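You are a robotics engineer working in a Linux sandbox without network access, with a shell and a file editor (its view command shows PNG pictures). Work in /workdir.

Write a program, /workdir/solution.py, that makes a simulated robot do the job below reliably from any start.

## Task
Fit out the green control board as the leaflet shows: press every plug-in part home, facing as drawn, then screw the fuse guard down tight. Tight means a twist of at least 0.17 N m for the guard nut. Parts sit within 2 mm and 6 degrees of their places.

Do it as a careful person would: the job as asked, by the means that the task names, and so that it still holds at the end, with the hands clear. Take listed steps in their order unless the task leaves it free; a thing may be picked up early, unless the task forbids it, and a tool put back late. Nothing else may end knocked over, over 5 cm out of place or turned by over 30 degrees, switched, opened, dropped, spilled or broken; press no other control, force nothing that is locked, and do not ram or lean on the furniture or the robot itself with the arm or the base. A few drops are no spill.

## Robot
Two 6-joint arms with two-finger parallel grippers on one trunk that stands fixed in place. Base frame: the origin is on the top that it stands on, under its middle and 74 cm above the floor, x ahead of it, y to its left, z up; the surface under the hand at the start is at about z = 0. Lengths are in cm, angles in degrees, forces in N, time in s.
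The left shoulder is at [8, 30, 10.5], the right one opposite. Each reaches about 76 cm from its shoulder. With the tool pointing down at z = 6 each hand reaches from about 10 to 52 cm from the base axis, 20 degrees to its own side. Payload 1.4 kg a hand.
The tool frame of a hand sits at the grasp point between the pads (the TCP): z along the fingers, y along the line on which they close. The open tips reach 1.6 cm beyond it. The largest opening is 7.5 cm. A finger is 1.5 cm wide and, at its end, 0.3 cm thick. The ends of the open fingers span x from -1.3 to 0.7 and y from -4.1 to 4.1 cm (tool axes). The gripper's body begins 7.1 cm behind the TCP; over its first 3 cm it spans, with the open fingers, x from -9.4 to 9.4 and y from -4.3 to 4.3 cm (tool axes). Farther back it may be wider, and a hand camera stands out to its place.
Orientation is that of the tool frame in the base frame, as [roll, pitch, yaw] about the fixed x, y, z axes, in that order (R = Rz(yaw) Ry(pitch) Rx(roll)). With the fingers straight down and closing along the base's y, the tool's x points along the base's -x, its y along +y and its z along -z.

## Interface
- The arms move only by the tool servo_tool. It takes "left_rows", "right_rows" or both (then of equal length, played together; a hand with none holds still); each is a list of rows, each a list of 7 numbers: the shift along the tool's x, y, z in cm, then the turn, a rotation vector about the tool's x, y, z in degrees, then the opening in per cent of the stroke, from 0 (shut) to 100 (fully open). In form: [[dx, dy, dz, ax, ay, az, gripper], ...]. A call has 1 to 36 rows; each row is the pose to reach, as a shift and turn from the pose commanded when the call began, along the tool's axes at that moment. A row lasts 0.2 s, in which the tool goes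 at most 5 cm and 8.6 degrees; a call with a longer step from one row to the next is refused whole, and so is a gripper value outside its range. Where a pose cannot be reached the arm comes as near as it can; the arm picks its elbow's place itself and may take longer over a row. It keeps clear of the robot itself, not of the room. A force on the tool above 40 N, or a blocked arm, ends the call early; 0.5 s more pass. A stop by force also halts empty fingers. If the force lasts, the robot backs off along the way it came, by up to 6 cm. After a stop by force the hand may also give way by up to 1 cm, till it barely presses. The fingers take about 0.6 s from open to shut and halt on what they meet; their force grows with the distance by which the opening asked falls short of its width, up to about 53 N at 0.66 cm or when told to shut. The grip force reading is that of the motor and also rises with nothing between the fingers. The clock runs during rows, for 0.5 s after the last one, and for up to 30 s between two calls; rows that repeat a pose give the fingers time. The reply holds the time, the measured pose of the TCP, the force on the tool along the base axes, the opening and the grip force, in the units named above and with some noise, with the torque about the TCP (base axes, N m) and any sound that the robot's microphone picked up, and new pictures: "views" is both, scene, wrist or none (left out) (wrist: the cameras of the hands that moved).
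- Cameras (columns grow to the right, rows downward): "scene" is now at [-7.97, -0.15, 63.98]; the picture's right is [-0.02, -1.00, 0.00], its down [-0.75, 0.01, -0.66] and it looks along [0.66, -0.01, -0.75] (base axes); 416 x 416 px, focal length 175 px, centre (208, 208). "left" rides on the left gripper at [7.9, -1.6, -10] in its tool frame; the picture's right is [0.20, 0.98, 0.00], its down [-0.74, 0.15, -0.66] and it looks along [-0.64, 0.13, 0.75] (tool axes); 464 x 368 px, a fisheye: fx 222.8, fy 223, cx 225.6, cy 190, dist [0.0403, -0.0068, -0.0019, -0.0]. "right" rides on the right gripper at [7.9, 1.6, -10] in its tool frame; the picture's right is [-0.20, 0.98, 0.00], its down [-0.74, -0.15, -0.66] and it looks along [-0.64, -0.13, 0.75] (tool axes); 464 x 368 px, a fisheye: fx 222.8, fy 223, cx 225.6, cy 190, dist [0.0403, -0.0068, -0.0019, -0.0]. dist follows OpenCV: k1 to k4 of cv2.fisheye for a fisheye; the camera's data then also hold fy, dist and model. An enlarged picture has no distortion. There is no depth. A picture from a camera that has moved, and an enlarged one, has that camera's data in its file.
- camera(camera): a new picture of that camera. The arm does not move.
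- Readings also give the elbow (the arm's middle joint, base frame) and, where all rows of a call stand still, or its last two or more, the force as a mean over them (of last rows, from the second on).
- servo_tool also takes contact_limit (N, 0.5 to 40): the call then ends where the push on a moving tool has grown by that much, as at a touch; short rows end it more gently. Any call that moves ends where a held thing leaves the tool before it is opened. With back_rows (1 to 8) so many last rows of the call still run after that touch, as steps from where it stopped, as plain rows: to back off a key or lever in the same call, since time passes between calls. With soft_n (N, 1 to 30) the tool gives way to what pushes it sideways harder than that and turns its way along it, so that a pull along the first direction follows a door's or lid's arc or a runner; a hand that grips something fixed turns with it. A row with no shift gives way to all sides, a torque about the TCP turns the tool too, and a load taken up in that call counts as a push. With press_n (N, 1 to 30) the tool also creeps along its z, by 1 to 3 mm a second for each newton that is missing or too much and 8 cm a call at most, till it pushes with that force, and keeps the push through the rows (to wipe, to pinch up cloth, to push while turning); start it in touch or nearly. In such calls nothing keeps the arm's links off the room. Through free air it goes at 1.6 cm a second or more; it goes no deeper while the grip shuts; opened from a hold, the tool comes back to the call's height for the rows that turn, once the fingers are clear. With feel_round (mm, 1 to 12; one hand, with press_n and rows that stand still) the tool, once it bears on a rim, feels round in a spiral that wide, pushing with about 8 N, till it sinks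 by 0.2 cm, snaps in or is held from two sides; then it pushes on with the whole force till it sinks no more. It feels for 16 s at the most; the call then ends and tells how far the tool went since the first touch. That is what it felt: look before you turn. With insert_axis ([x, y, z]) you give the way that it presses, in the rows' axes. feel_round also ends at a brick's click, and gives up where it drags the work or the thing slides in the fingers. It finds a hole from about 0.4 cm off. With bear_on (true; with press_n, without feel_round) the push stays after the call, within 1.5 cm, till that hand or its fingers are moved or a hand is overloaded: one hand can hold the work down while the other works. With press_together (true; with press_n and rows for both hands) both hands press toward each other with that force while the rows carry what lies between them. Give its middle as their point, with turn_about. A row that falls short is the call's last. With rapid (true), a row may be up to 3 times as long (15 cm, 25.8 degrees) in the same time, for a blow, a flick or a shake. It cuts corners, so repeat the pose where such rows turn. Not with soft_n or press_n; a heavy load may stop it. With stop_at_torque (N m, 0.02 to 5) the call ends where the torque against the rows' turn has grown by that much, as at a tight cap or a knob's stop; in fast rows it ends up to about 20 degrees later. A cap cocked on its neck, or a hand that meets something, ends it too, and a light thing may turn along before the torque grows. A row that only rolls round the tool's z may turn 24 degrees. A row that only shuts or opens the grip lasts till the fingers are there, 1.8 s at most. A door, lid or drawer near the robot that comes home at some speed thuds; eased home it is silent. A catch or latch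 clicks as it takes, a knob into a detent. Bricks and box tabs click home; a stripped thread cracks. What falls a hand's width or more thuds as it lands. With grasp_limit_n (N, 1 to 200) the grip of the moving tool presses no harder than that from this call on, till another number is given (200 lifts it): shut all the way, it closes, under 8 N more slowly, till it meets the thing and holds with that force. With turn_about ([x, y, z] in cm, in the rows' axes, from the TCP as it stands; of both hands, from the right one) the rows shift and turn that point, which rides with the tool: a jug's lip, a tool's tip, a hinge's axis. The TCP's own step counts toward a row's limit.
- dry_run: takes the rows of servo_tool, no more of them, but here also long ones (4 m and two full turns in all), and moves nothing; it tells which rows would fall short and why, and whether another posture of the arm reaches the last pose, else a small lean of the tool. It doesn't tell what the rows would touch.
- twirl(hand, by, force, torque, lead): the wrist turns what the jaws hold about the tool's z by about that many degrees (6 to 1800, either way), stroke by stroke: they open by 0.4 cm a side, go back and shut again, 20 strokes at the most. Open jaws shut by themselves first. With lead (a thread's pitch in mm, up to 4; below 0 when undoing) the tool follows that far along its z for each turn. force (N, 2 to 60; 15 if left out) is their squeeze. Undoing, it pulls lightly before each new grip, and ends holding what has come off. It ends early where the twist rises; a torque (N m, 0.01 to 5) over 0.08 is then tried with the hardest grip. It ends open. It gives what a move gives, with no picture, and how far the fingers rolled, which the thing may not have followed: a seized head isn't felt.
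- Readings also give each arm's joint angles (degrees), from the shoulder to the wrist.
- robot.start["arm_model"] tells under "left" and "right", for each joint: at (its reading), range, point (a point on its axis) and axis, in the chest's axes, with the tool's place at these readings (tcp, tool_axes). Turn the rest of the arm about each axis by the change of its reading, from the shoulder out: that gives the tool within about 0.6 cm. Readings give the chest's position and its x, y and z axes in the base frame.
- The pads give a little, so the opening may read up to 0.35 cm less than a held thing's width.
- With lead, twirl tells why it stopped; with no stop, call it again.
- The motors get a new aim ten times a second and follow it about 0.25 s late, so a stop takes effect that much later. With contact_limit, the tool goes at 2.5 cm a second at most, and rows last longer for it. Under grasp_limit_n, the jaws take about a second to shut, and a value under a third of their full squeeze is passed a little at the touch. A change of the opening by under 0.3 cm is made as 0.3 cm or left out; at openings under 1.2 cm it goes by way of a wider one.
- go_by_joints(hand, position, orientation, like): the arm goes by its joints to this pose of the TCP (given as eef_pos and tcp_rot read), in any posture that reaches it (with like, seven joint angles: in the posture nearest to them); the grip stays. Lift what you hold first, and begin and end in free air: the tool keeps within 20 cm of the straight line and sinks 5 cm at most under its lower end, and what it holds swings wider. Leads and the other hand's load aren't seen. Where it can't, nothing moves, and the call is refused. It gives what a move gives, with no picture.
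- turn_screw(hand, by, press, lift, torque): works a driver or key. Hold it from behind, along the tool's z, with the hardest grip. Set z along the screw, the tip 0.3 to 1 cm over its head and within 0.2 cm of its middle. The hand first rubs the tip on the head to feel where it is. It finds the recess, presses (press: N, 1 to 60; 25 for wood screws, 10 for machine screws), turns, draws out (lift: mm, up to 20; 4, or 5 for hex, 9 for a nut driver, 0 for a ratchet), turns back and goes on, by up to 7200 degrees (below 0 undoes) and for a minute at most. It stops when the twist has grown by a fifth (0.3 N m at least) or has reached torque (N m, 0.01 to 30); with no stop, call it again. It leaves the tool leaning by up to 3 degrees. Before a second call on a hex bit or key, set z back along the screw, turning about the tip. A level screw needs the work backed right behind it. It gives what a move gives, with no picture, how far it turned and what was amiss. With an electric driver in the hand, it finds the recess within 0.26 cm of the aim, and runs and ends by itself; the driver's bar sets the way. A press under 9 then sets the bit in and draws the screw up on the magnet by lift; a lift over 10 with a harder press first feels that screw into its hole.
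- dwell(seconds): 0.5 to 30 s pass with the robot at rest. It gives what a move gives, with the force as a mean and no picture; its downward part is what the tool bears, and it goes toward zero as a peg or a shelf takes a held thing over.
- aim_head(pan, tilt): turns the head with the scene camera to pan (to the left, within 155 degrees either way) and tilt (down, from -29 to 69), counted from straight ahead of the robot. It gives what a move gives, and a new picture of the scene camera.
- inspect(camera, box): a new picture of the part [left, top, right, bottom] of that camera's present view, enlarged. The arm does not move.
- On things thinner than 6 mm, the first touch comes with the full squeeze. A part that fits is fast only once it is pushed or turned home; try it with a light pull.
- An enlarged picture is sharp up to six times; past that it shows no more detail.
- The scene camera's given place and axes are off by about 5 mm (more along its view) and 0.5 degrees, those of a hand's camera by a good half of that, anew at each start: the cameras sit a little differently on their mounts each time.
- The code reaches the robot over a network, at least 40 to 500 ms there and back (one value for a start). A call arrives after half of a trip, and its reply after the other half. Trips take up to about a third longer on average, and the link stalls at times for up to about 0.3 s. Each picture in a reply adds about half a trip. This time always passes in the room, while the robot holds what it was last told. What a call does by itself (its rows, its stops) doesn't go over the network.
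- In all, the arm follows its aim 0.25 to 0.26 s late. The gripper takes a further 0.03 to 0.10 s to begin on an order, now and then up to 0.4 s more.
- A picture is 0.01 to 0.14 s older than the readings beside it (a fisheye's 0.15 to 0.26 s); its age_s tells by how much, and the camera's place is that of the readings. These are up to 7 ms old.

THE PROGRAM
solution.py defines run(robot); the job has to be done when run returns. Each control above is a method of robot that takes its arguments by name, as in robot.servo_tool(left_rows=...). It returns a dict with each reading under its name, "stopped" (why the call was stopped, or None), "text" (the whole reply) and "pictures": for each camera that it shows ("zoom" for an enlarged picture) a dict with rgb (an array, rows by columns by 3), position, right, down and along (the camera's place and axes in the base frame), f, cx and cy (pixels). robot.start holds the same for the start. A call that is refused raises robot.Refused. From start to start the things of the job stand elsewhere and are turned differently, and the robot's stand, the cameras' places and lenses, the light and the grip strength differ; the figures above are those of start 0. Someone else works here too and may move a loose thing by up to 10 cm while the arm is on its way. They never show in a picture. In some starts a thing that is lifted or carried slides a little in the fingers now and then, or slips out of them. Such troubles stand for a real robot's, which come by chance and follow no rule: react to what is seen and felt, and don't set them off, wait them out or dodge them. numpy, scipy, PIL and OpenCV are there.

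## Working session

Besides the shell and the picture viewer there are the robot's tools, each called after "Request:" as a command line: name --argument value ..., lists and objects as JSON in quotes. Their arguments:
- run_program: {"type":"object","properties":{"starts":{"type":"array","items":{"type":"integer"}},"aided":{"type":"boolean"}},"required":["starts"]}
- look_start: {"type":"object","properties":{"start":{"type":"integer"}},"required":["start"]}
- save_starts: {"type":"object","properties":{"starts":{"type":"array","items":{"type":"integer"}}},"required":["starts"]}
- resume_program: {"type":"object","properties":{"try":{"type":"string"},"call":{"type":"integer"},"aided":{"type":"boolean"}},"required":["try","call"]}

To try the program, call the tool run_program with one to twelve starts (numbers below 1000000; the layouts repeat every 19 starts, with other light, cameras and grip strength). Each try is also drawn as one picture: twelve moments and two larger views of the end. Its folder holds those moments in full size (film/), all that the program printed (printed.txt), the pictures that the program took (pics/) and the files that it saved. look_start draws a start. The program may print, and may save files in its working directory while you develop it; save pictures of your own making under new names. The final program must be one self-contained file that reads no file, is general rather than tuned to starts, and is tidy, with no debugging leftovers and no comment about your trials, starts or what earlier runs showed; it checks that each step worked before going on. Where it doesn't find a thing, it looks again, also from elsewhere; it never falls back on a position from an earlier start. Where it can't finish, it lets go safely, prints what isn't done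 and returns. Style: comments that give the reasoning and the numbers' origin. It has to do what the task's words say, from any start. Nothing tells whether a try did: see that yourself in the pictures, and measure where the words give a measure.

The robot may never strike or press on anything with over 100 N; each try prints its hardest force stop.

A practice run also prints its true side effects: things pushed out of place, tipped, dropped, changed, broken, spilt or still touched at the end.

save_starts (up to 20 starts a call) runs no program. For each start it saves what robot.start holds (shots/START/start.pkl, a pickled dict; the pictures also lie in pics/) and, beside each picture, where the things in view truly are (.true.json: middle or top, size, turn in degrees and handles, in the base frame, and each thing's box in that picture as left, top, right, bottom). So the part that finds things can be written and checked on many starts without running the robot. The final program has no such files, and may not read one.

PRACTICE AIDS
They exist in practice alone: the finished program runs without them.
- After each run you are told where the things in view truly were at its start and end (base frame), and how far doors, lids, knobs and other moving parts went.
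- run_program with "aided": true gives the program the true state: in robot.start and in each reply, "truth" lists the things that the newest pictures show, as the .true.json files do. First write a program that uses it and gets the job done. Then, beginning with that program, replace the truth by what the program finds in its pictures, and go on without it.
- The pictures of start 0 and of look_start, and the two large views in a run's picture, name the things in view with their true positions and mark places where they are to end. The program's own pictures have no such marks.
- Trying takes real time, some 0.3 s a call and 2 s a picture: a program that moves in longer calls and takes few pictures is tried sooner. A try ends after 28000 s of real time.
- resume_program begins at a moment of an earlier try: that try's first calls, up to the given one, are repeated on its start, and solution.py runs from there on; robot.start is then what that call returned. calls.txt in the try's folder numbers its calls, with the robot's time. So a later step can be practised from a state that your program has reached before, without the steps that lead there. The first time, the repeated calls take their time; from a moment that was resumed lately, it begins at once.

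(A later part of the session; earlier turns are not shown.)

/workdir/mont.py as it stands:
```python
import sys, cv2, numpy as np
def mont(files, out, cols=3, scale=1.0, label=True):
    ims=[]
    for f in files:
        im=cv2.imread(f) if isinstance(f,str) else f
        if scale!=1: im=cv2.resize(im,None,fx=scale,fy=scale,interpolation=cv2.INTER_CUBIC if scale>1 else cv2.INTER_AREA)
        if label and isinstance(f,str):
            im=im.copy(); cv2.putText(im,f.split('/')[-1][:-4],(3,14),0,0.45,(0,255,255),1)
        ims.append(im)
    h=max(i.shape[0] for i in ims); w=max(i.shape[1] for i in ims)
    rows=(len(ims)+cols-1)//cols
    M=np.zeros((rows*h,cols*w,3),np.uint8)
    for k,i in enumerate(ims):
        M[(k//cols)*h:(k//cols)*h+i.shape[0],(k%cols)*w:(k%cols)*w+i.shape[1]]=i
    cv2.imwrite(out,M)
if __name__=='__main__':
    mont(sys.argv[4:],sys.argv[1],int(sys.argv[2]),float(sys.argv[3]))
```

View /workdir/tmp/a.png

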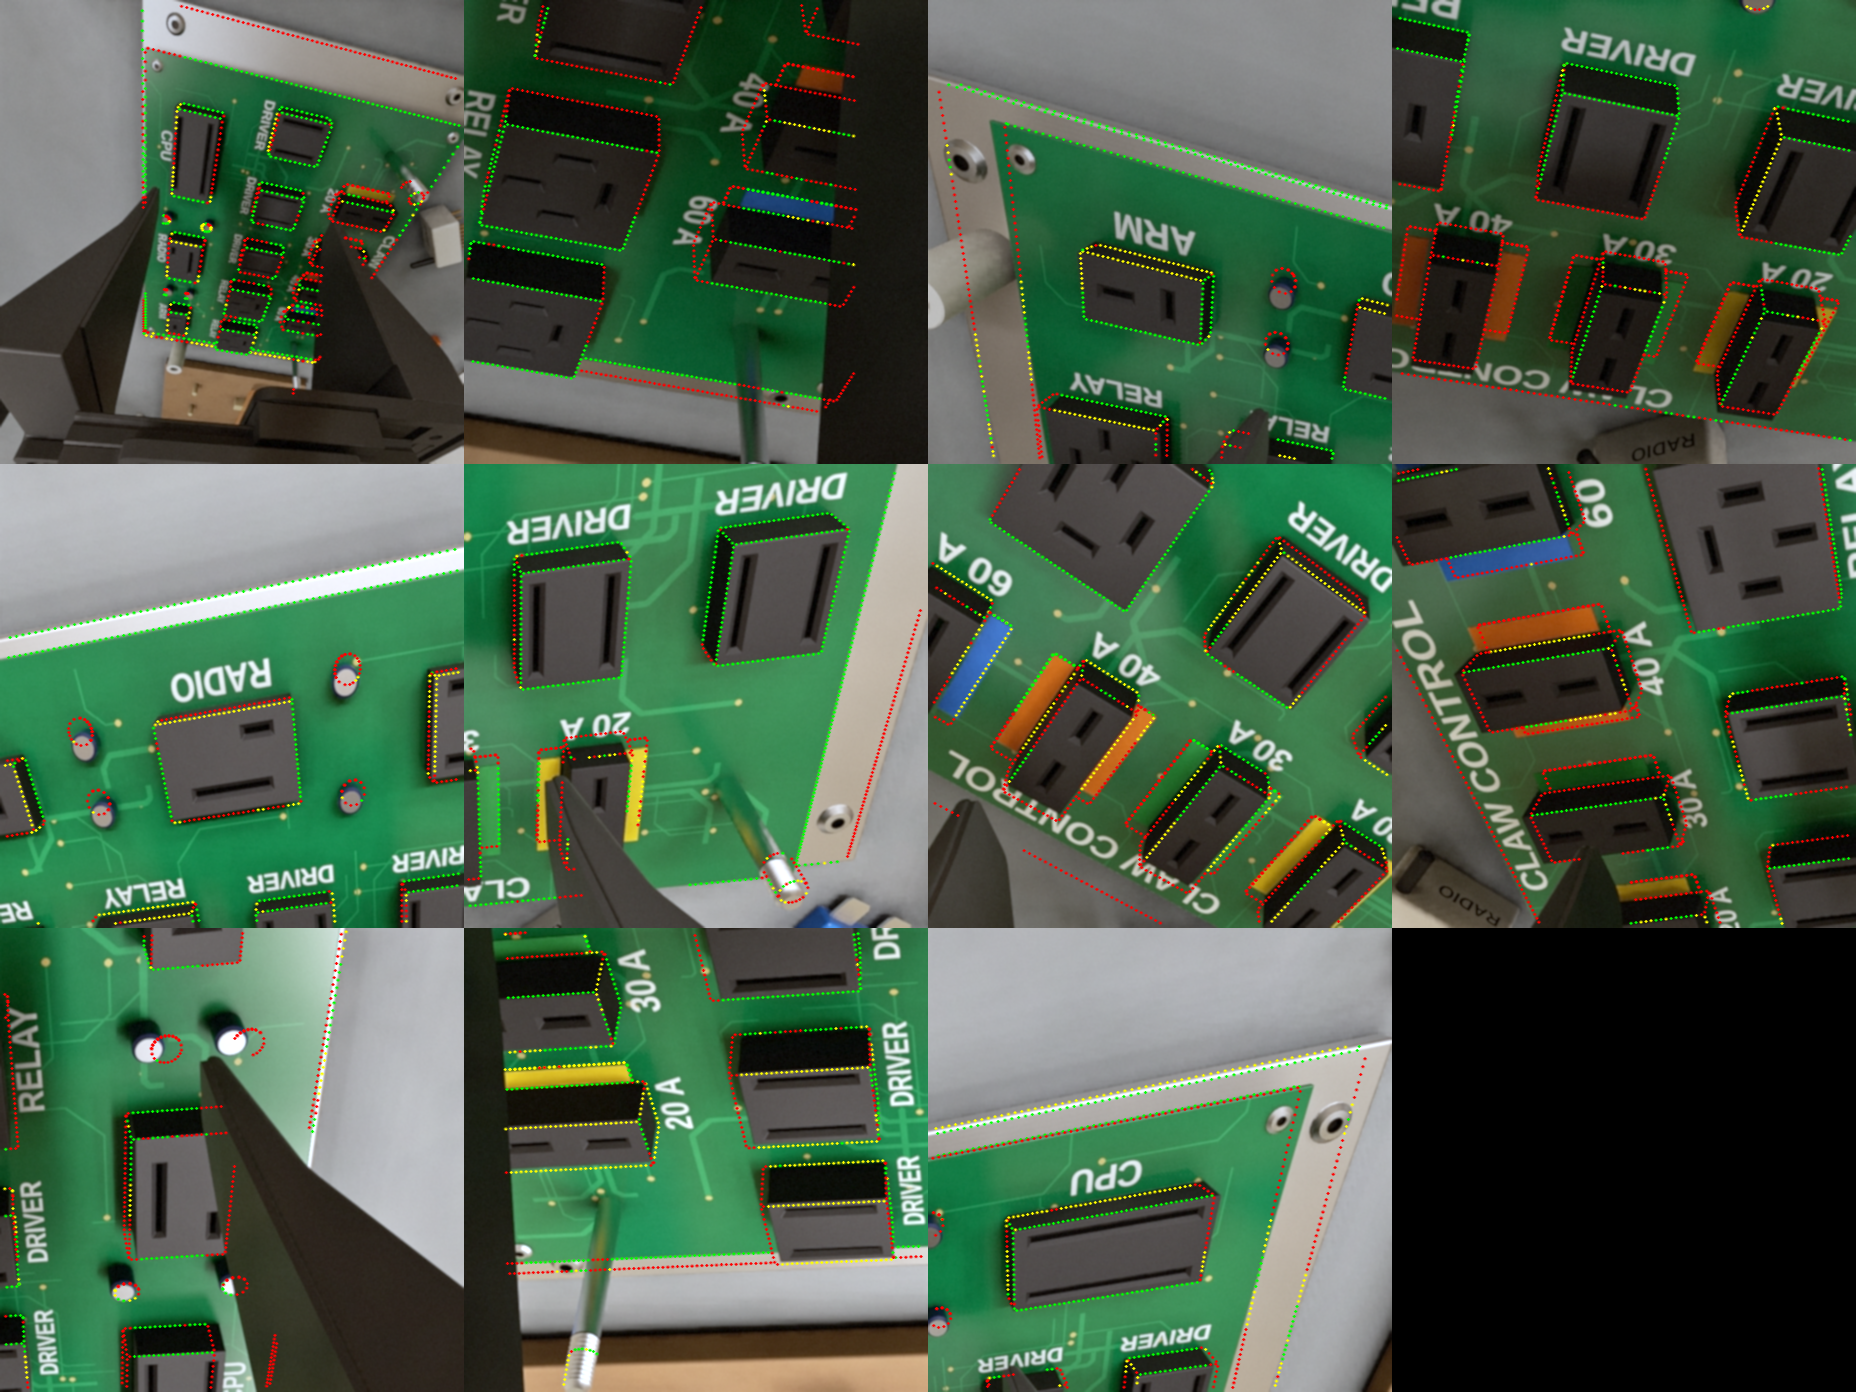

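```bash
cd /workdir; ls; wc -l src/* dev/*
```

```text
dev
mont.py
pics
runs
shots
solution.py
src
start0
tmp
    168 src/a_geometry.py
     45 src/b_colours.py
    175 src/d_vision.py
      0 dev/__pycache__
    101 dev/base.py
     23 dev/eng.py
     42 dev/models0.py
     14 dev/t1.py
    568 totalwc: dev/__pycache__: Is a directory
```

```bash
cd /workdir; cat src/a_geometry.py src/b_colours.py src/d_vision.py
```

```text
import cv2
import numpy as np
from scipy.spatial import ConvexHull
from scipy.spatial.transform import Rotation

cv2.setNumThreads(1)


# ----------------------------------------------------------------------------------------------
# Poses: 4 x 4 matrices, lengths in cm, angles in degrees
# ----------------------------------------------------------------------------------------------

X, Y, Z = np.eye(3)


def pose(rotation=None, place=(0, 0, 0)):
    out = np.eye(4)
    if rotation is not None:
        out[:3, :3] = rotation
    out[:3, 3] = place
    return out


def shift(x=0.0, y=0.0, z=0.0):
    return pose(None, (x, y, z))


def spin(vector):
    """The rotation matrix of a rotation vector in degrees."""
    return cv2.Rodrigues(np.radians(np.asarray(vector, float)))[0]


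def turn(vector):
    return pose(spin(vector))


def spin_of(matrix):
    """The rotation vector, in degrees, of a rotation matrix or a pose."""
    return Rotation.from_matrix(matrix[:3, :3]).as_rotvec(degrees=True)


def inverse(frame):
    back = frame[:3, :3].T
    return pose(back, -back @ frame[:3, 3])


def carry(frame, points):
    return np.asarray(points, float) @ frame[:3, :3].T + frame[:3, 3]


def norm(vectors):
    return np.linalg.norm(vectors, axis=-1)


def unit(vectors):
    vectors = np.asarray(vectors, float)
    return vectors / (norm(vectors)[..., None] + 1e-12)


def angle(a, b):
    return float(np.degrees(np.arccos(np.clip(unit(a) @ unit(b), -1, 1))))


def gap(a, b):
    """Distance and angle between two poses."""
    return norm(a[:3, 3] - b[:3, 3]), norm(spin_of(a[:3, :3].T @ b[:3, :3]))


def swing(a, b):
    """The shortest rotation that takes direction a to direction b."""
    axis = np.cross(a, b)
    if norm(axis) < 1e-9:
        axis = np.cross(a, X if abs(unit(a)[0]) < 0.9 else Y)
    return spin(unit(axis) * angle(a, b))


def turned_about(frame, rotation, point):
    """The pose after a rotation, in the outer axes, about a point."""
    return pose(rotation, point - rotation @ point) @ frame


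# ----------------------------------------------------------------------------------------------
# Shapes: every thing is a union of convex solids, which serves both for pictures and for contact
# ----------------------------------------------------------------------------------------------

class Solid:
    """The convex hull of some corners, made of one stuff; its edges may be rounded."""

    def __init__(self, corners, stuff, radius=0.0):
        self.corners, self.stuff, self.radius = np.array(corners, float), stuff, radius
        equations = ConvexHull(self.corners).equations
        self.planes = equations[np.unique(equations.round(5) + 0.0, axis=0, return_index=True)[1]]
        on = np.abs(self.corners @ self.planes[:, :3].T + self.planes[:, 3]) < 1e-4
        faces = np.argwhere(np.triu(on.T.astype(int) @ on, 1) == 2)
        self.edges = np.array([[*np.flatnonzero(on[:, a] & on[:, b]), a, b] for a, b in faces])


def box(stuff, size, z, at=(0, 0), radius=0.0):
    """A box of this size in x and y, between two heights."""
    return Solid([(at[0] + i * size[0] / 2, at[1] + j * size[1] / 2, k)
                  for i in (-1, 1) for j in (-1, 1) for k in z], stuff, radius)


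def rod(stuff, diameter, z, at=(0, 0), sides=16):
    """An upright cylinder, as a prism of the same mean width."""
    r = diameter * np.pi / (2 * sides * np.sin(np.pi / sides))
    return Solid([(at[0] + r * np.cos(a), at[1] + r * np.sin(a), k)
                  for a in np.arange(sides) * 2 * np.pi / sides for k in z], stuff)


class Shape:
    def __init__(self, solids):
        self.solids = solids
        faces = np.cumsum([0] + [len(s.planes) for s in solids])
        corners = np.cumsum([0] + [len(s.corners) for s in solids])
        self.first = faces[:-1]
        self.planes = np.vstack([s.planes for s in solids])
        self.corners = np.vstack([s.corners for s in solids])
        self.stuff = np.repeat([STUFF_INDEX[s.stuff] for s in solids], np.diff(faces))
        self.radius = np.repeat([s.radius for s in solids], np.diff(faces))
        self.edges = np.vstack([s.edges + [c, c, f, f] for s, c, f in zip(solids, corners, faces)])
        self.low, self.high = self.corners.min(0), self.corners.max(0)
        self.middle = (self.low + self.high) / 2
        self.reach = norm(self.corners - self.middle).max()

    def cast(self, origin, rays):
        """Distance along each ray to the first face that it meets, and that face (-1: none)."""
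        distance, face = np.full(len(rays), np.inf), np.full(len(rays), -1)
        rays = rays.astype(np.float32)
        to_middle = self.middle - origin
        near = np.flatnonzero(to_middle @ to_middle - (rays @ to_middle) ** 2 < self.reach ** 2)
        if not len(near):
            return distance, face
        slope = self.planes[:, :3].astype(np.float32) @ rays[near].T
        slope[np.abs(slope) < 1e-7] = 1e-7
        cross = (-(self.planes[:, :3] @ origin + self.planes[:, 3])).astype(np.float32)[:, None] / slope
        enter, leave = np.where(slope < 0, cross, -np.inf), np.where(slope > 0, cross, np.inf)
        for first, solid in zip(self.first, self.solids):
            rows = slice(first, first + len(solid.planes))
            t = enter[rows].max(0)
            hit = np.flatnonzero((t > 0) & (t <= leave[rows].min(0)) & (t < distance[near]))
            if len(hit):
                distance[near[hit]] = t[hit]
                face[near[hit]] = first + enter[rows][:, hit].argmax(0)
        return distance, face

    def clearance(self, points):
        """How far each point lies outside (below 0: inside). Near corners it errs on the safe side."""
        heights = self.planes[:, :3].astype(np.float32) @ points.T.astype(np.float32)
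        heights += self.planes[:, 3:].astype(np.float32)
        return np.min([heights[f:f + len(s.planes)].max(0) for f, s in zip(self.first, self.solids)], 0)

    def skin(self, spacing):
        """Points along the edges and over the faces, about this far apart."""
        points = []
        for solid in self.solids:
            for a, b in solid.corners[solid.edges[:, :2]]:
                points.append(np.linspace(a, b, int(norm(b - a) / spacing) + 2))
            for plane in solid.planes:
                rim = solid.corners[np.abs(solid.corners @ plane[:3] + plane[3]) < 1e-4]
                axes = swing(Z, plane[:3])[:, :2]
                flat = (rim - rim[0]) @ axes
                grid = np.meshgrid(*[np.arange(a + spacing, b, spacing) for a, b in zip(flat.min(0), flat.max(0))])
                grid = rim[0] + np.stack(grid, -1).reshape(-1, 2) @ axes.T
                points.append(grid[(grid @ solid.planes[:, :3].T + solid.planes[:, 3]).max(1) < 1e-4])
        points = np.vstack(points)
        points = points[self.clearance(points) > -0.02]
        return points[np.unique(np.round(points / (0.6 * spacing)), axis=0, return_index=True)[1]]
# ----------------------------------------------------------------------------------------------
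# Colours
# ----------------------------------------------------------------------------------------------

STUFFS = {
    #          hue, its spread, saturation from, to, brightness from, to
    "mat":    (0, None, 0.0, 0.10, 0.50, 1.45),
    "black":  (0, None, 0.0, 0.20, 0.05, 0.50),
    "white":  (0, None, 0.0, 0.20, 0.85, 2.00),
    "steel":  (0, None, 0.0, 0.18, 0.35, 2.10),
    "pcb":    (145, 8, 0.45, 0.95, 0.30, 1.10),
    "green":  (128, 8, 0.55, 0.95, 0.60, 1.50),
    "yellow": (52, 4, 0.75, 1.00, 0.90, 2.00),
    "orange": (26, 5, 0.78, 1.00, 0.90, 2.10),
    "blue":   (214, 5, 0.60, 0.95, 0.55, 1.80),
    "red":    (2, 5, 0.65, 0.95, 0.80, 2.00),
    "purple": (272, 8, 0.50, 0.90, 0.25, 1.20),
    "brass":  (42, 6, 0.55, 0.95, 0.35, 1.70),
    "wood":   (30, 4, 0.35, 0.62, 0.55, 1.50),
    "pink":   (350, 10, 0.12, 0.40, 0.70, 1.90),
    "amber":  (30, 4, 0.55, 0.80, 0.90, 1.80),
}
STUFF_INDEX = {name: i for i, name in enumerate(STUFFS)}


def tint(rgb):
    """Hue, saturation and brightness of colours that are scaled so that the mat is (1, 1, 1)."""
    high, low = rgb.max(-1), rgb.min(-1)
    hue = cv2.cvtColor(rgb.reshape(-1, 1, 3), cv2.COLOR_RGB2HSV)[..., 0].reshape(high.shape)
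    return hue, (high - low) / (high + 0.06), high + 0.02


def likeness(tints, stuff):
    """Log likelihood of the colours, for one stuff or for an array of stuffs."""
    hue, saturation, brightness = tints
    mean, spread, pale, rich, dark, bright = np.moveaxis(STUFF_TABLE[stuff], -1, 0)
    grain = 0.025 / brightness
    off = (hue - mean + 180) % 360 - 180
    miss = off ** 2 / (spread ** 2 + (50 * grain / (saturation + 0.02)) ** 2)
    miss += (saturation - np.clip(saturation, pale, rich)) ** 2 / (0.035 ** 2 + grain ** 2)
    miss += (np.log(brightness / np.clip(brightness, dark, bright)) / 0.13) ** 2
    return -0.5 * miss


STUFF_TABLE = np.array([[1e4 if v is None else v for v in row] for row in STUFFS.values()], np.float32)
# ----------------------------------------------------------------------------------------------
# Fitting shapes to pictures
# ----------------------------------------------------------------------------------------------

class View:
    """An enlarged (pinhole) picture, the pose of its camera and the colour of the mat in it."""

    def __init__(self, picture, camera, grey):
        self.camera, self.f = camera, picture["f"]
        self.centre = np.array([picture["cx"], picture["cy"]]) - 0.5
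        self.rgb = cv2.GaussianBlur(picture["rgb"].astype(np.float32), (0, 0), 0.7) / np.float32(grey)
        self.size = len(self.rgb)
        # The root evens out the contrast of edges between dark and between bright things.
        self.tone = np.sqrt(self.rgb + 0.03)

    @property
    def eye(self):
        return self.camera[:3, 3]

    def project(self, points):
        local = (points - self.eye) @ self.camera[:3, :3]
        return self.f * local[..., :2] / np.maximum(local[..., 2:], 0.5) + self.centre

    def rays(self, pixels):
        flat = (np.asarray(pixels, float) - self.centre) / self.f
        return unit(np.concatenate([flat, np.ones_like(flat[..., :1])], -1)) @ self.camera[:3, :3].T

    def inside(self, pixels, margin=0):
        return ((pixels >= margin) & (pixels <= self.size - 1 - margin)).all(-1)

    def scale(self, point):
        """Pixels per cm at a point."""
        return self.f / max((point - self.eye) @ self.camera[:3, 2], 1.0)

    def cast(self, pixels, things):
        """For each pixel: distance, thing, face and stuff of what it shows (-1 for none)."""
        rays = self.rays(pixels)
        distance = np.full(len(rays), np.inf)
        which, face, stuff = np.full((3, len(rays)), -1)
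        for i, (shape, frame) in enumerate(things):
            d, f = shape.cast(carry(inverse(frame), self.eye), rays @ frame[:3, :3])
            nearer = d < distance
            distance[nearer], which[nearer], face[nearer] = d[nearer], i, f[nearer]
            stuff[nearer] = shape.stuff[f[nearer]]
        return distance, which, face, stuff


def sample(image, pixels):
    """The image at these points, between its pixels."""
    pixels = pixels.astype(np.float32)
    flat = pixels.reshape(len(pixels), -1, 2)
    out = cv2.remap(image, flat[..., 0], flat[..., 1], cv2.INTER_LINEAR, borderMode=cv2.BORDER_REPLICATE)
    return out.reshape(pixels.shape[:-1] + image.shape[2:])


class Outline:
    """Points on those edges of a shape that a view shows, with the stuff to either side."""

    def __init__(self, view, shape, frame, others=(), spacing=7.0):
        self.view = view
        eye = carry(inverse(frame), view.eye)
        front = shape.planes[:, :3] @ eye + shape.planes[:, 3] > 0
        edges = shape.edges[front[shape.edges[:, 2:]].any(1)]
        normals = shape.planes[edges[:, 2:], :3]
        rim = ~front[edges[:, 2:]].all(1)
        # The facets of a cylinder meet at a small angle and show only as its outline.
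        keep = rim | ((normals[:, 0] * normals[:, 1]).sum(1) < 0.8)
        edges, normals, rim = edges[keep], normals[keep], rim[keep]
        ends = view.project(carry(frame, shape.corners[edges[:, :2]]))
        count = np.minimum(norm(ends[:, 1] - ends[:, 0]) / spacing + 0.6, 150).astype(int)
        which = np.repeat(np.arange(len(edges)), count)
        along = (np.arange(len(which)) - np.repeat(np.cumsum(count) - count, count) + 0.5) / count[which]
        edges, normals, rim = edges[which], normals[which], rim[which]
        start, run = shape.corners[edges[:, 0]], shape.corners[edges[:, 1]] - shape.corners[edges[:, 0]]
        points, radius = start + along[:, None] * run, shape.radius[edges[:, 2]]
        pixels = view.project(carry(frame, points))
        keep = view.inside(pixels, 4) & (np.minimum(along, 1 - along) * norm(run) >= radius)
        keep &= (carry(frame, points) - view.eye) @ view.camera[:3, 2] > 2
        edges, normals, rim, points, radius, pixels, run, along = (
            a[keep] for a in (edges, normals, rim, points, radius, pixels, run, along))
        tangent = unit(view.project(carry(frame, points + 0.01 * unit(run))) - pixels)
        across = tangent[:, ::-1] * [1, -1]
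        # What lies a little to each side tells whether the edge shows, and between which stuffs.
        sides = np.concatenate([pixels - 1.3 * across, pixels + 1.3 * across])
        distance, thing, face, stuff = (a.reshape(2, -1) for a in view.cast(sides, [(shape, frame), *others]))
        own = (thing == 0) & ((face == edges[:, 2]) | (face == edges[:, 3]))
        own |= (thing == 0) & (np.abs(distance - norm(points - eye)) < 0.12)
        hidden = (distance < norm(points - eye) - 0.4) & ~own
        alike = (thing == 0).all(0) & (stuff[0] == stuff[1])
        flush = alike & ((shape.planes[face[0], :3] * shape.planes[face[1], :3]).sum(1) > 0.8)
        keep = own.any(0) & ~hidden.any(0) & ~flush
        # A rounded edge shows inside the sharp one: where the ray grazes it, or halfway round.
        outward = normals.sum(1)
        graze = unit(np.cross(run, points - eye))
        graze *= np.sign((graze * outward).sum(1))[:, None]
        self.inset = (radius[:, None] * (np.where(rim[:, None], graze, unit(outward)) - outward))[keep]
        self.points, self.across, self.stuff = points[keep] + self.inset, across[keep], stuff[:, keep]
        self.edges, self.along, self.run = edges[keep], along[keep], unit(run[keep])
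        self.weight = np.where(stuff[0] == stuff[1], np.where(radius > 0, 0.1, 0.4), 1.0)[keep]

    def seek(self, frame, reach):
        """Search across each edge, this many pixels to either side, for the likeliest step in colour."""
        view = self.view
        pixels = view.project(carry(frame, self.points))
        steps = np.arange(-int(reach) - 4, int(reach) + 5)
        line = pixels[:, None] + steps[:, None] * self.across[:, None]
        aside = 1.5 * self.across[:, None, ::-1] * [1, -1]
        tone = (sample(view.tone, line - aside) + sample(view.tone, line) + sample(view.tone, line + aside)) / 3
        step = norm(tone[:, 2:] - tone[:, :-2])
        left, step, right = step[:, 2:-4], step[:, 3:-3], step[:, 4:-2]
        tints = tint(np.maximum(tone ** 2 - 0.03, 0))
        fit = 0
        for side, (near, far) in enumerate([(slice(1, -7), slice(7, -1)), (slice(7, -1), slice(1, -7))]):
            known = self.stuff[side] >= 0
            like = np.maximum(likeness(tints, self.stuff[side][:, None]), -3)
            # Where nothing is known behind an outline, the stuff should at least end there.
            ends = (self.stuff[1 - side] < 0)[:, None] * -0.4 * (like[:, far] + 3)
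            fit = fit + known[:, None] * (like[:, near] + ends)
        steps = steps[4:-4]
        score = np.log(np.minimum(step, 0.25) + 0.01) + fit - 1.5 * (steps / reach) ** 2
        score[(step < left) | (step < right) | (step < 0.014) | ~view.inside(line[:, 4:-4], 2)] = -np.inf
        best = np.arange(len(score)), score.argmax(1)
        bend = left[best] - 2 * step[best] + right[best]
        offset = steps[best[1]] + np.clip(0.5 * (left[best] - right[best]) / np.minimum(bend, -1e-6), -0.5, 0.5)
        self.found = pixels + offset[:, None] * self.across
        self.trust = np.isfinite(score[best]) * np.minimum(step[best] / 0.05, 1) * np.exp(0.6 * fit[best])

    def misses(self, frame):
        return ((self.found - self.view.project(carry(frame, self.points))) * self.across).sum(1)

    def slopes(self, frame, pivot):
        """How each point moves across its edge for a shift (cm) and a turn (degrees) about the pivot."""
        view, points = self.view, carry(frame, self.points)
        local = (points - view.eye) @ view.camera[:3, :3]
        deep = -(self.across * local[:, :2]).sum(1) / local[:, 2]
        pull = np.column_stack([self.across, deep]) * (view.f / local[:, 2:]) @ view.camera[:3, :3].T
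        return np.hstack([pull, np.radians(np.cross(points - pivot, pull))])


class Fit:
    """The pose of a shape that best explains the edges in some views.

    The guess also acts as a prior, with these spreads (cm, degrees) along the given axes.
    support is the share of the shape's edges that the views bear out.
    """

    def __init__(self, views, shape, guess, others=(), reaches=(14, 8, 4, 2.5), spread=(1, 1, 1, 15, 15, 15),
                 axes=None, pivot=None, spacing=7.0, prior=None):
        frame, prior = guess, guess if prior is None else prior
        pivot = shape.middle if pivot is None else pivot
        whiten = np.kron(np.eye(2), (np.eye(3) if axes is None else axes).T) / np.array(spread, float)[:, None]
        normal = whiten.T @ whiten
        self.shape, self.support, self.count, self.outlines = shape, 0.0, 0, []
        for reach in reaches:
            outlines = [o for o in (Outline(v, shape, frame, others, spacing) for v in views) if len(o.points)]
            if not outlines:
                break
            for outline in outlines:
                outline.seek(frame, reach)
            weight = np.concatenate([o.weight for o in outlines])
            trust = np.concatenate([o.trust for o in outlines])
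            for width in (0.6 * reach, 0.4 * reach, 0.28 * reach):
                point = carry(frame, pivot)
                miss = np.concatenate([o.misses(frame) for o in outlines])
                slopes = np.vstack([o.slopes(frame, point) for o in outlines])
                # Neighbours on an edge err alike, so each counts as if it were good to 1.5 pixels only.
                w = weight * trust / (1 + (miss / width) ** 2) ** 2 / max(1.5, 0.4 * width) ** 2
                drift = np.r_[point - carry(prior, pivot), spin_of(frame[:3, :3] @ prior[:3, :3].T)]
                normal = slopes.T * w @ slopes + whiten.T @ whiten
                step = np.linalg.solve(normal, slopes.T @ (w * miss) - whiten.T @ whiten @ drift)
                frame = shift(*step[:3]) @ turned_about(frame, spin(step[3:]), point)
            miss = np.concatenate([o.misses(frame) for o in outlines])
            borne = weight * np.minimum(2 * trust, 1) * np.exp(-(miss / 2.0) ** 2)
            self.support, self.count, self.outlines = borne.sum() / weight.sum(), borne.sum(), outlines
        self.frame, self.covariance = frame, np.linalg.inv(normal)
```

```bash
cd /workdir; cat dev/eng.py dev/models0.py dev/t1.py dev/base.py
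```

```text
import glob,os,sys,pickle,json,time
os.environ['OMP_NUM_THREADS']='1'; os.environ['OPENBLAS_NUM_THREADS']='1'
for _f in sorted(glob.glob('/workdir/src/*.py')): exec(compile(open(_f).read(),_f,'exec'),globals())
sys.path.insert(0,'/workdir')
from mont import mont
np.set_printoptions(precision=3,suppress=True,linewidth=170)
def campose(p):
    u,_,v=np.linalg.svd(np.array([p['right'],p['down'],p['along']],float).T); return pose(u@v,p['position'])
def toolpose(r,h): return pose(Rotation.from_euler('xyz',r[h+'_tcp_rot'],degrees=True).as_matrix(),r[h+'_eef_pos'])
def draw(view,shape,frame,others=(),fit=None,s=1,gamma=0.75):
    im=np.clip(view.rgb*0.5,0,1)**gamma*255; im=cv2.resize(im[:,:,::-1].astype('uint8'),None,fx=s,fy=s,interpolation=cv2.INTER_CUBIC)
    if shape is None: return im
    o=Outline(view,shape,frame,others,5)
    if len(o.points):
        o.seek(frame,3); m=o.misses(frame)
        for u,t,e in zip(view.project(carry(frame,o.points)),o.trust,m):
            c=(0,255,0) if t>.3 and abs(e)<1.2 else (0,255,255) if t>.3 else (0,0,255)
            cv2.circle(im,tuple((((u+.5)*s-.5)*16).astype(int)),14,c,-1,cv2.LINE_AA,4)
    return im
def devgrey(rgb):
    a=rgb.reshape(-1,3).astype(float); v=a.mean(1); s=(a.max(1)-a.min(1))/(a.max(1)+1)
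    m=(v>75)&(v<190)&(s<0.22)
    return np.median(a[m],0)
from eng import *
PB=dict(pw=22,ph=16.2,pz=1.4,lw=25.6,lh=17,lz=.6,sz=2.4,fy=4.7,f0=-5.4,f1=-1.8,f2=1.8,f3=5.4,fw=1.4,fh=3.3,mw=2.6,mh=2.8,my=4.7,
 dy=-0.2,d0=-8.8,d1=-4.6,d2=-.4,dw=2.2,dh=2.6,r0=4.05,r1=8.9,ry=-.2,rw=3.05,cy=-5.2,cx=-6.6,cw=4.8,ch=2.2,ax=.85,aw=3.4,ah=2.2,gx=7.7,gw=2.8,gh=1.6,
 sx=8.75,sy=4.7,sd=.6,st=6.0,sm=5.0,k0=-2.2,k1=4.45,k2=-4.1,k3=-6.7,k4=-4.8,k5=-6.4,kd=.6,kz=2.1,bx=10.4,by=7.5,bd=.6,bz=1.55)
def board(p):
    g=lambda k:p[k]; z=(p['pz'],p['sz'])
    S=[box('steel',(p['lw'],p['lh']),(0,p['lz']),radius=.1),box('pcb',(p['pw'],p['ph']),(p['pz']-.16,p['pz']))]
    for k,c in zip(('f0','f1','f2','f3'),('yellow','green','orange','blue')):
        S+=[box('black',(p['fw'],p['fh']),z,(p[k],p['fy'])),box(c,(p['mw'],p['mh']),(p['pz'],p['pz']+.01),(p[k],p['my']))]
    S+=[box('black',(p['dw'],p['dh']),z,(p[k],p['dy'])) for k in('d0','d1','d2')]
    S+=[box('black',(p['rw'],p['rw']),z,(p[k],p['ry'])) for k in('r0','r1')]
    S+=[box('black',(p[w],p[h]),z,(p[x],p['cy'])) for x,w,h in(('cx','cw','ch'),('ax','aw','ah'),('gx','gw','gh'))]
    for s in(-1,1): S+=[rod('steel',p['sd'],(p['sm'],p['st']),(s*p['sx'],p['sy']),12)]
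    for x,y in(('k0','k2'),('k0','k3'),('k1','k4'),('k1','k5')): S+=[rod('steel',p['kd'],(p['kz']-.03,p['kz']),(p[x],p[y]),12)]
    return Shape(S)
PF=dict(x0=.6,x1=-.35,zt=1.6,t0=.3,xa=.65,xb=-1.9,zm=-.9,t1=.6,g1=.08,xc=.7,xd=-5.5,zb=-6.5,t2=2.2,g2=.3)
def fingers(p,w):
    S=[]
    for s in(-1,1):
        ring=lambda xa,xb,z,g,t:[(x,s*(w/2+y),z) for x in(xa,xb) for y in(g,t)]
        a=ring(p['x0'],p['x1'],p['zt'],0,p['t0']); b=ring(p['xa'],p['xb'],p['zm'],p['g1'],p['t1']); c=ring(p['xc'],p['xd'],p['zb'],p['g2'],p['t2'])
        S+=[Solid(a+b,'black'),Solid(b+c,'black')]
    return Shape(S)
def coarse(view,shape,frame,others=(),span=70,rolls=(-6,-3,0,3,6),scales=(1,)):
    k=8; n=view.size//k
    small=cv2.resize(view.rgb,(n,n),interpolation=cv2.INTER_AREA); t=tint(small)
    L=np.array([np.maximum(likeness(t,i),-3) for i in range(len(STUFFS))]); L=L-np.log(np.exp(L).mean(0))
    g=(np.stack(np.meshgrid(np.arange(-6,n+6,1.5),np.arange(-6,n+6,1.5)),-1).reshape(-1,2)+.5)*k-.5
    d,w,f,st=view.cast(g,[(shape,frame)]); m=w==0; g=g[m]; st=st[m]; P=view.eye+view.rays(g)*d[m,None]
    if len(others):
        gg=(np.stack(np.meshgrid(np.arange(n),np.arange(n)),-1).reshape(-1,2)+.5)*k-.5
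        L[:,(view.cast(gg,others)[1]>=0).reshape(n,n)]=0
    L=np.pad(L,((0,0),(40,40),(40,40))); r=int(span/k); sh=np.stack(np.meshgrid(np.arange(-r,r+1),np.arange(-r,r+1)),-1).reshape(-1,2)
    c=P.mean(0); ax=unit(c-view.eye); best=(-1e9,)
    for ro in rolls:
        for sc in scales:
            D=shift(*(ax*(sc-1)*norm(c-view.eye)))@turned_about(np.eye(4),spin(ax*ro),c)
            u=np.clip(np.round((view.project(carry(D,P))+.5)/k-.5).astype(int)+40,r,n+79-r)
            s=L[st[:,None],u[:,1,None]+sh[:,1],u[:,0,None]+sh[:,0]].sum(0)
            if s.max()>best[0]: best=(s.max(),D,sh[s.argmax()])
    _,D,s=best; R=swing(ax,view.rays(view.project(c)+s*k))
    return turned_about(D@frame,R,view.eye)
from models0 import *
B=board(PB); ims=[]; T0=pose(spin(-90*Z),[30.3,-3.7,0])
st=pickle.load(open('/workdir/shots/0/start.pkl','rb')); out=[]
for f in sorted(glob.glob('/workdir/runs/005_start0/p*.pkl')):
    p=pickle.load(open(f,'rb'))
    if p['box'] is None: continue
    h=p['cam']; C=inv_=inverse(toolpose(st,h))@campose(st['pictures'][h])
    v=View(p,campose(p),devgrey(st['pictures'][h]['rgb'])); oth=[(fingers(PF,7.5),v.camera@inverse(C))]
    t=time.time(); T=coarse(v,B,T0,oth,span=int(v.f*.1),scales=(.95,1,1.05)); t1=time.time()
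    F=Fit([v],B,T,oth,reaches=(25,16,10,6,3),spacing=10,pivot=carry(inverse(T),v.eye+v.rays([232,232])*18))
    print(f[-8:],h,round(v.f),'%.2f %.0f'%(F.support,F.count),F.frame[:3,3],spin_of(F.frame),'%.2f %.2f'%(t1-t,time.time()-t1))
    ims.append(draw(v,B,F.frame,oth)); out.append((v,oth,F.frame,h,p['read']))
pickle.dump(out,open('/workdir/tmp/boardviews.pkl','wb'))
mont(ims[::4],'/workdir/tmp/a.png',4)
import numpy as np, cv2, pickle, os, time
from scipy.spatial.transform import Rotation as Rot
def rv(v): return cv2.Rodrigues(np.asarray(v,float))[0]
def logR(R): return Rot.from_matrix(R).as_rotvec()
def pose(R=None,t=(0,0,0)):
    T=np.eye(4)
    if R is not None: T[:3,:3]=R
    T[:3,3]=t; return T
def inv(T):
    return pose(T[:3,:3].T,-T[:3,:3].T@T[:3,3])
def rpy(a): return Rot.from_euler('xyz',a,degrees=True).as_matrix()
def Rx(a): return rv([np.radians(a),0,0])
def Ry(a): return rv([0,np.radians(a),0])
def Rz(a): return rv([0,0,np.radians(a)])
def unit(v): v=np.asarray(v,float); return v/np.linalg.norm(v)
def tool(r,h): return pose(rpy(r[h+'_tcp_rot']),r[h+'_eef_pos'])
def campose(p): return pose(np.array([p['right'],p['down'],p['along']],float).T,p['position'])
DOWN=np.diag([-1.,1,-1])
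def cam_in_tool(h):
    s=1 if h=='left' else -1
    R=np.array([[.2*s,.98,0],[-.74,.15*s,-.66],[-.64,.13*s,.75]]).T
    u,_,v=np.linalg.svd(R)
    return pose(u@v,[7.9,-1.6*s,-10])
# analytic IK (nominal)
L1=26.4; L2=25.22; L3=7.43; WOFF=np.array([4.4,0,16.59])
def ik(T,h):
    s=1 if h=='left' else -1
    R=T[:3,:3]; W=T[:3,3]-R@WOFF-np.array([6,30*s,10.5])
    a1=np.arctan2(W[1],W[0]); e=np.array([np.cos(a1),np.sin(a1),0]); n=np.array([-e[1],e[0],0])
    a=R[:,2]; q5=np.arcsin(np.clip(a@n,-1,1)); d=unit(a-(a@n)*n)
    P=W-L3*d; r=P@e-2; z=P[2]; D=np.hypot(r,z)
    c=(D*D-L1*L1-L2*L2)/(2*L1*L2)
    if abs(c)>1: return None
    el=np.arccos(c); sh=np.arctan2(r,z)-np.arctan2(L2*np.sin(el),L1+L2*np.cos(el))
    q4=np.arctan2(d@e,d[2])-sh-el; q4=(q4+np.pi)%(2*np.pi)-np.pi
    x0=np.cross(n,d); y0=np.cross(a,x0)
    q6=np.arctan2(R[:,0]@y0,R[:,0]@x0)
    return np.degrees([a1,sh,el,q4,q5,q6])
class Bot:
    def __init__(s,robot):
        s.robot=robot; s.r=robot.start; s.grip={'left':100,'right':100}; s.n=0; s.log=[]
    def call(s,name,**k):
        r=getattr(s.robot,name)(**k)
        if 'left_eef_pos' in r: s.r=r
        return r
    def T(s,h): return tool(s.r,h)
    def rows(s,h,Tg,step=3.0,turn=7.0,nmin=2):
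        D=inv(s.T(h))@Tg; t=D[:3,3]; w=np.degrees(logR(D[:3,:3]))
        n=int(max(nmin,np.ceil(np.linalg.norm(t)/step),np.ceil(np.linalg.norm(w)/turn)))
        return [list(t*i/n)+list(w*i/n)+[s.grip[h]] for i in range(1,n+1)]
    def move(s,h,Tg,**k):
        return s.call('servo_tool',**{h+'_rows':s.rows(h,Tg)},**k)
    def joints(s,h,Tg):
        return s.call('go_by_joints',hand=h,position=list(Tg[:3,3]),orientation=list(Rot.from_matrix(Tg[:3,:3]).as_euler('xyz',degrees=True)))
    def snap(s,cam,box=None,tag=''):
        r=s.robot.camera(camera=cam) if box is None else s.robot.inspect(camera=cam,box=[float(b) for b in box])
        p=dict(r['pictures'][cam if box is None else 'zoom']); p['cam']=cam; p['tag']=tag; p['box']=box
        p['read']={k:v for k,v in s.r.items() if k not in('pictures','text')}
        s.n+=1; pickle.dump(p,open(f'p{s.n:03d}.pkl','wb')); return p
def fish(pc,f=222.8,cx=225.6,cy=190,k=(0.0403,-0.0068,-0.0019,0)):
    r=np.hypot(pc[0],pc[1]); th=np.arctan2(r,pc[2]); d=th*(1+k[0]*th**2+k[1]*th**4+k[2]*th**6)
    return np.array([cx+f*d*pc[0]/r,cy+f*d*pc[1]/r])
def okq(q): return q is not None and -74<q[3]<100 and abs(q[4])<85 and abs(q[5])<115 and -86<q[1]<115 and -8<q[2]<158
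def boxat(s,h,P,half):
    C=s.T(h)@cam_in_tool(h); pc=inv(C)@np.r_[P,1]; u=fish(pc[:3]); w=222.8*np.arctan(half/np.linalg.norm(pc[:3]))
    w=max(w,464/12)
    return [u[0]-w,u[1]-w,u[0]+w,u[1]+w]
Bot.boxat=boxat
def radial(h,p,roll=0,out=0,side=0):
    s=1 if h=='left' else -1
    a=np.degrees(np.arctan2(p[1]-30*s,p[0]-6))
    return pose(Rz(a)@Ry(-out)@Rx(side)@Rz(roll)@DOWN,p)
def clipbox(b,W=464,H=368):
    w=b[2]-b[0]; w=min(w,H); cx=np.clip((b[0]+b[2])/2,w/2,W-w/2); cy=np.clip((b[1]+b[3])/2,w/2,H-w/2)
    return [cx-w/2,cy-w/2,cx+w/2,cy+w/2]
def startno(): return int(os.getcwd().split('start')[-1].split('_')[0])
def fk(q,h):
    s=1 if h=='left' else -1
    return pose(Rz(q[0]),[6,30*s,10.5])@pose(Ry(q[1]),[2,0,0])@pose(Ry(q[2]),[0,0,L1])@pose(Ry(q[3]),[0,0,L2])@pose(Rx(-q[4]),[0,0,L3])@pose(Rz(q[5]))@pose(None,WOFF)
class JBot(Bot):
    def sync(s,h,T):
        if not hasattr(s,'cmd'): s.cmd={}
        r=s.joints(h,T); s.cmd[h]=T; return r
    def play(s,paths,**k):
        a={}
        for h,Ts in paths.items():
            rows=[]
            for T in Ts:
                D=inv(s.cmd[h])@T; rows.append([float(x) for x in np.r_[D[:3,3],np.degrees(logR(D[:3,:3])),s.grip[h]]])
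            a[h+'_rows']=rows; s.cmd[h]=Ts[-1]
        return s.call('servo_tool',**a,**k)
    def jpath(s,h,T,sp=1.0):
        q0=ik(s.cmd[h],h); q1=ik(T,h)
        for n in range(1,37):
            Ts=[fk(q0+(q1-q0)*i/n,h) for i in range(n+1)]
            if all(np.linalg.norm(a[:3,3]-b[:3,3])<4.8*sp and np.degrees(np.linalg.norm(logR(a[:3,:3].T@b[:3,:3])))<8.4*sp for a,b in zip(Ts,Ts[1:])): break
        return Ts[1:]
    def jmove(s,h,T,**k): return s.play({h:s.jpath(h,T,2 if k.get('rapid') else 1)},**k)
def look_pose(h,eye,target,up):
    z=unit(np.array(target,float)-eye); x=unit(np.cross(z,up)); y=np.cross(z,x)
    return pose(np.array([x,y,z]).T,eye)@inv(cam_in_tool(h))
```

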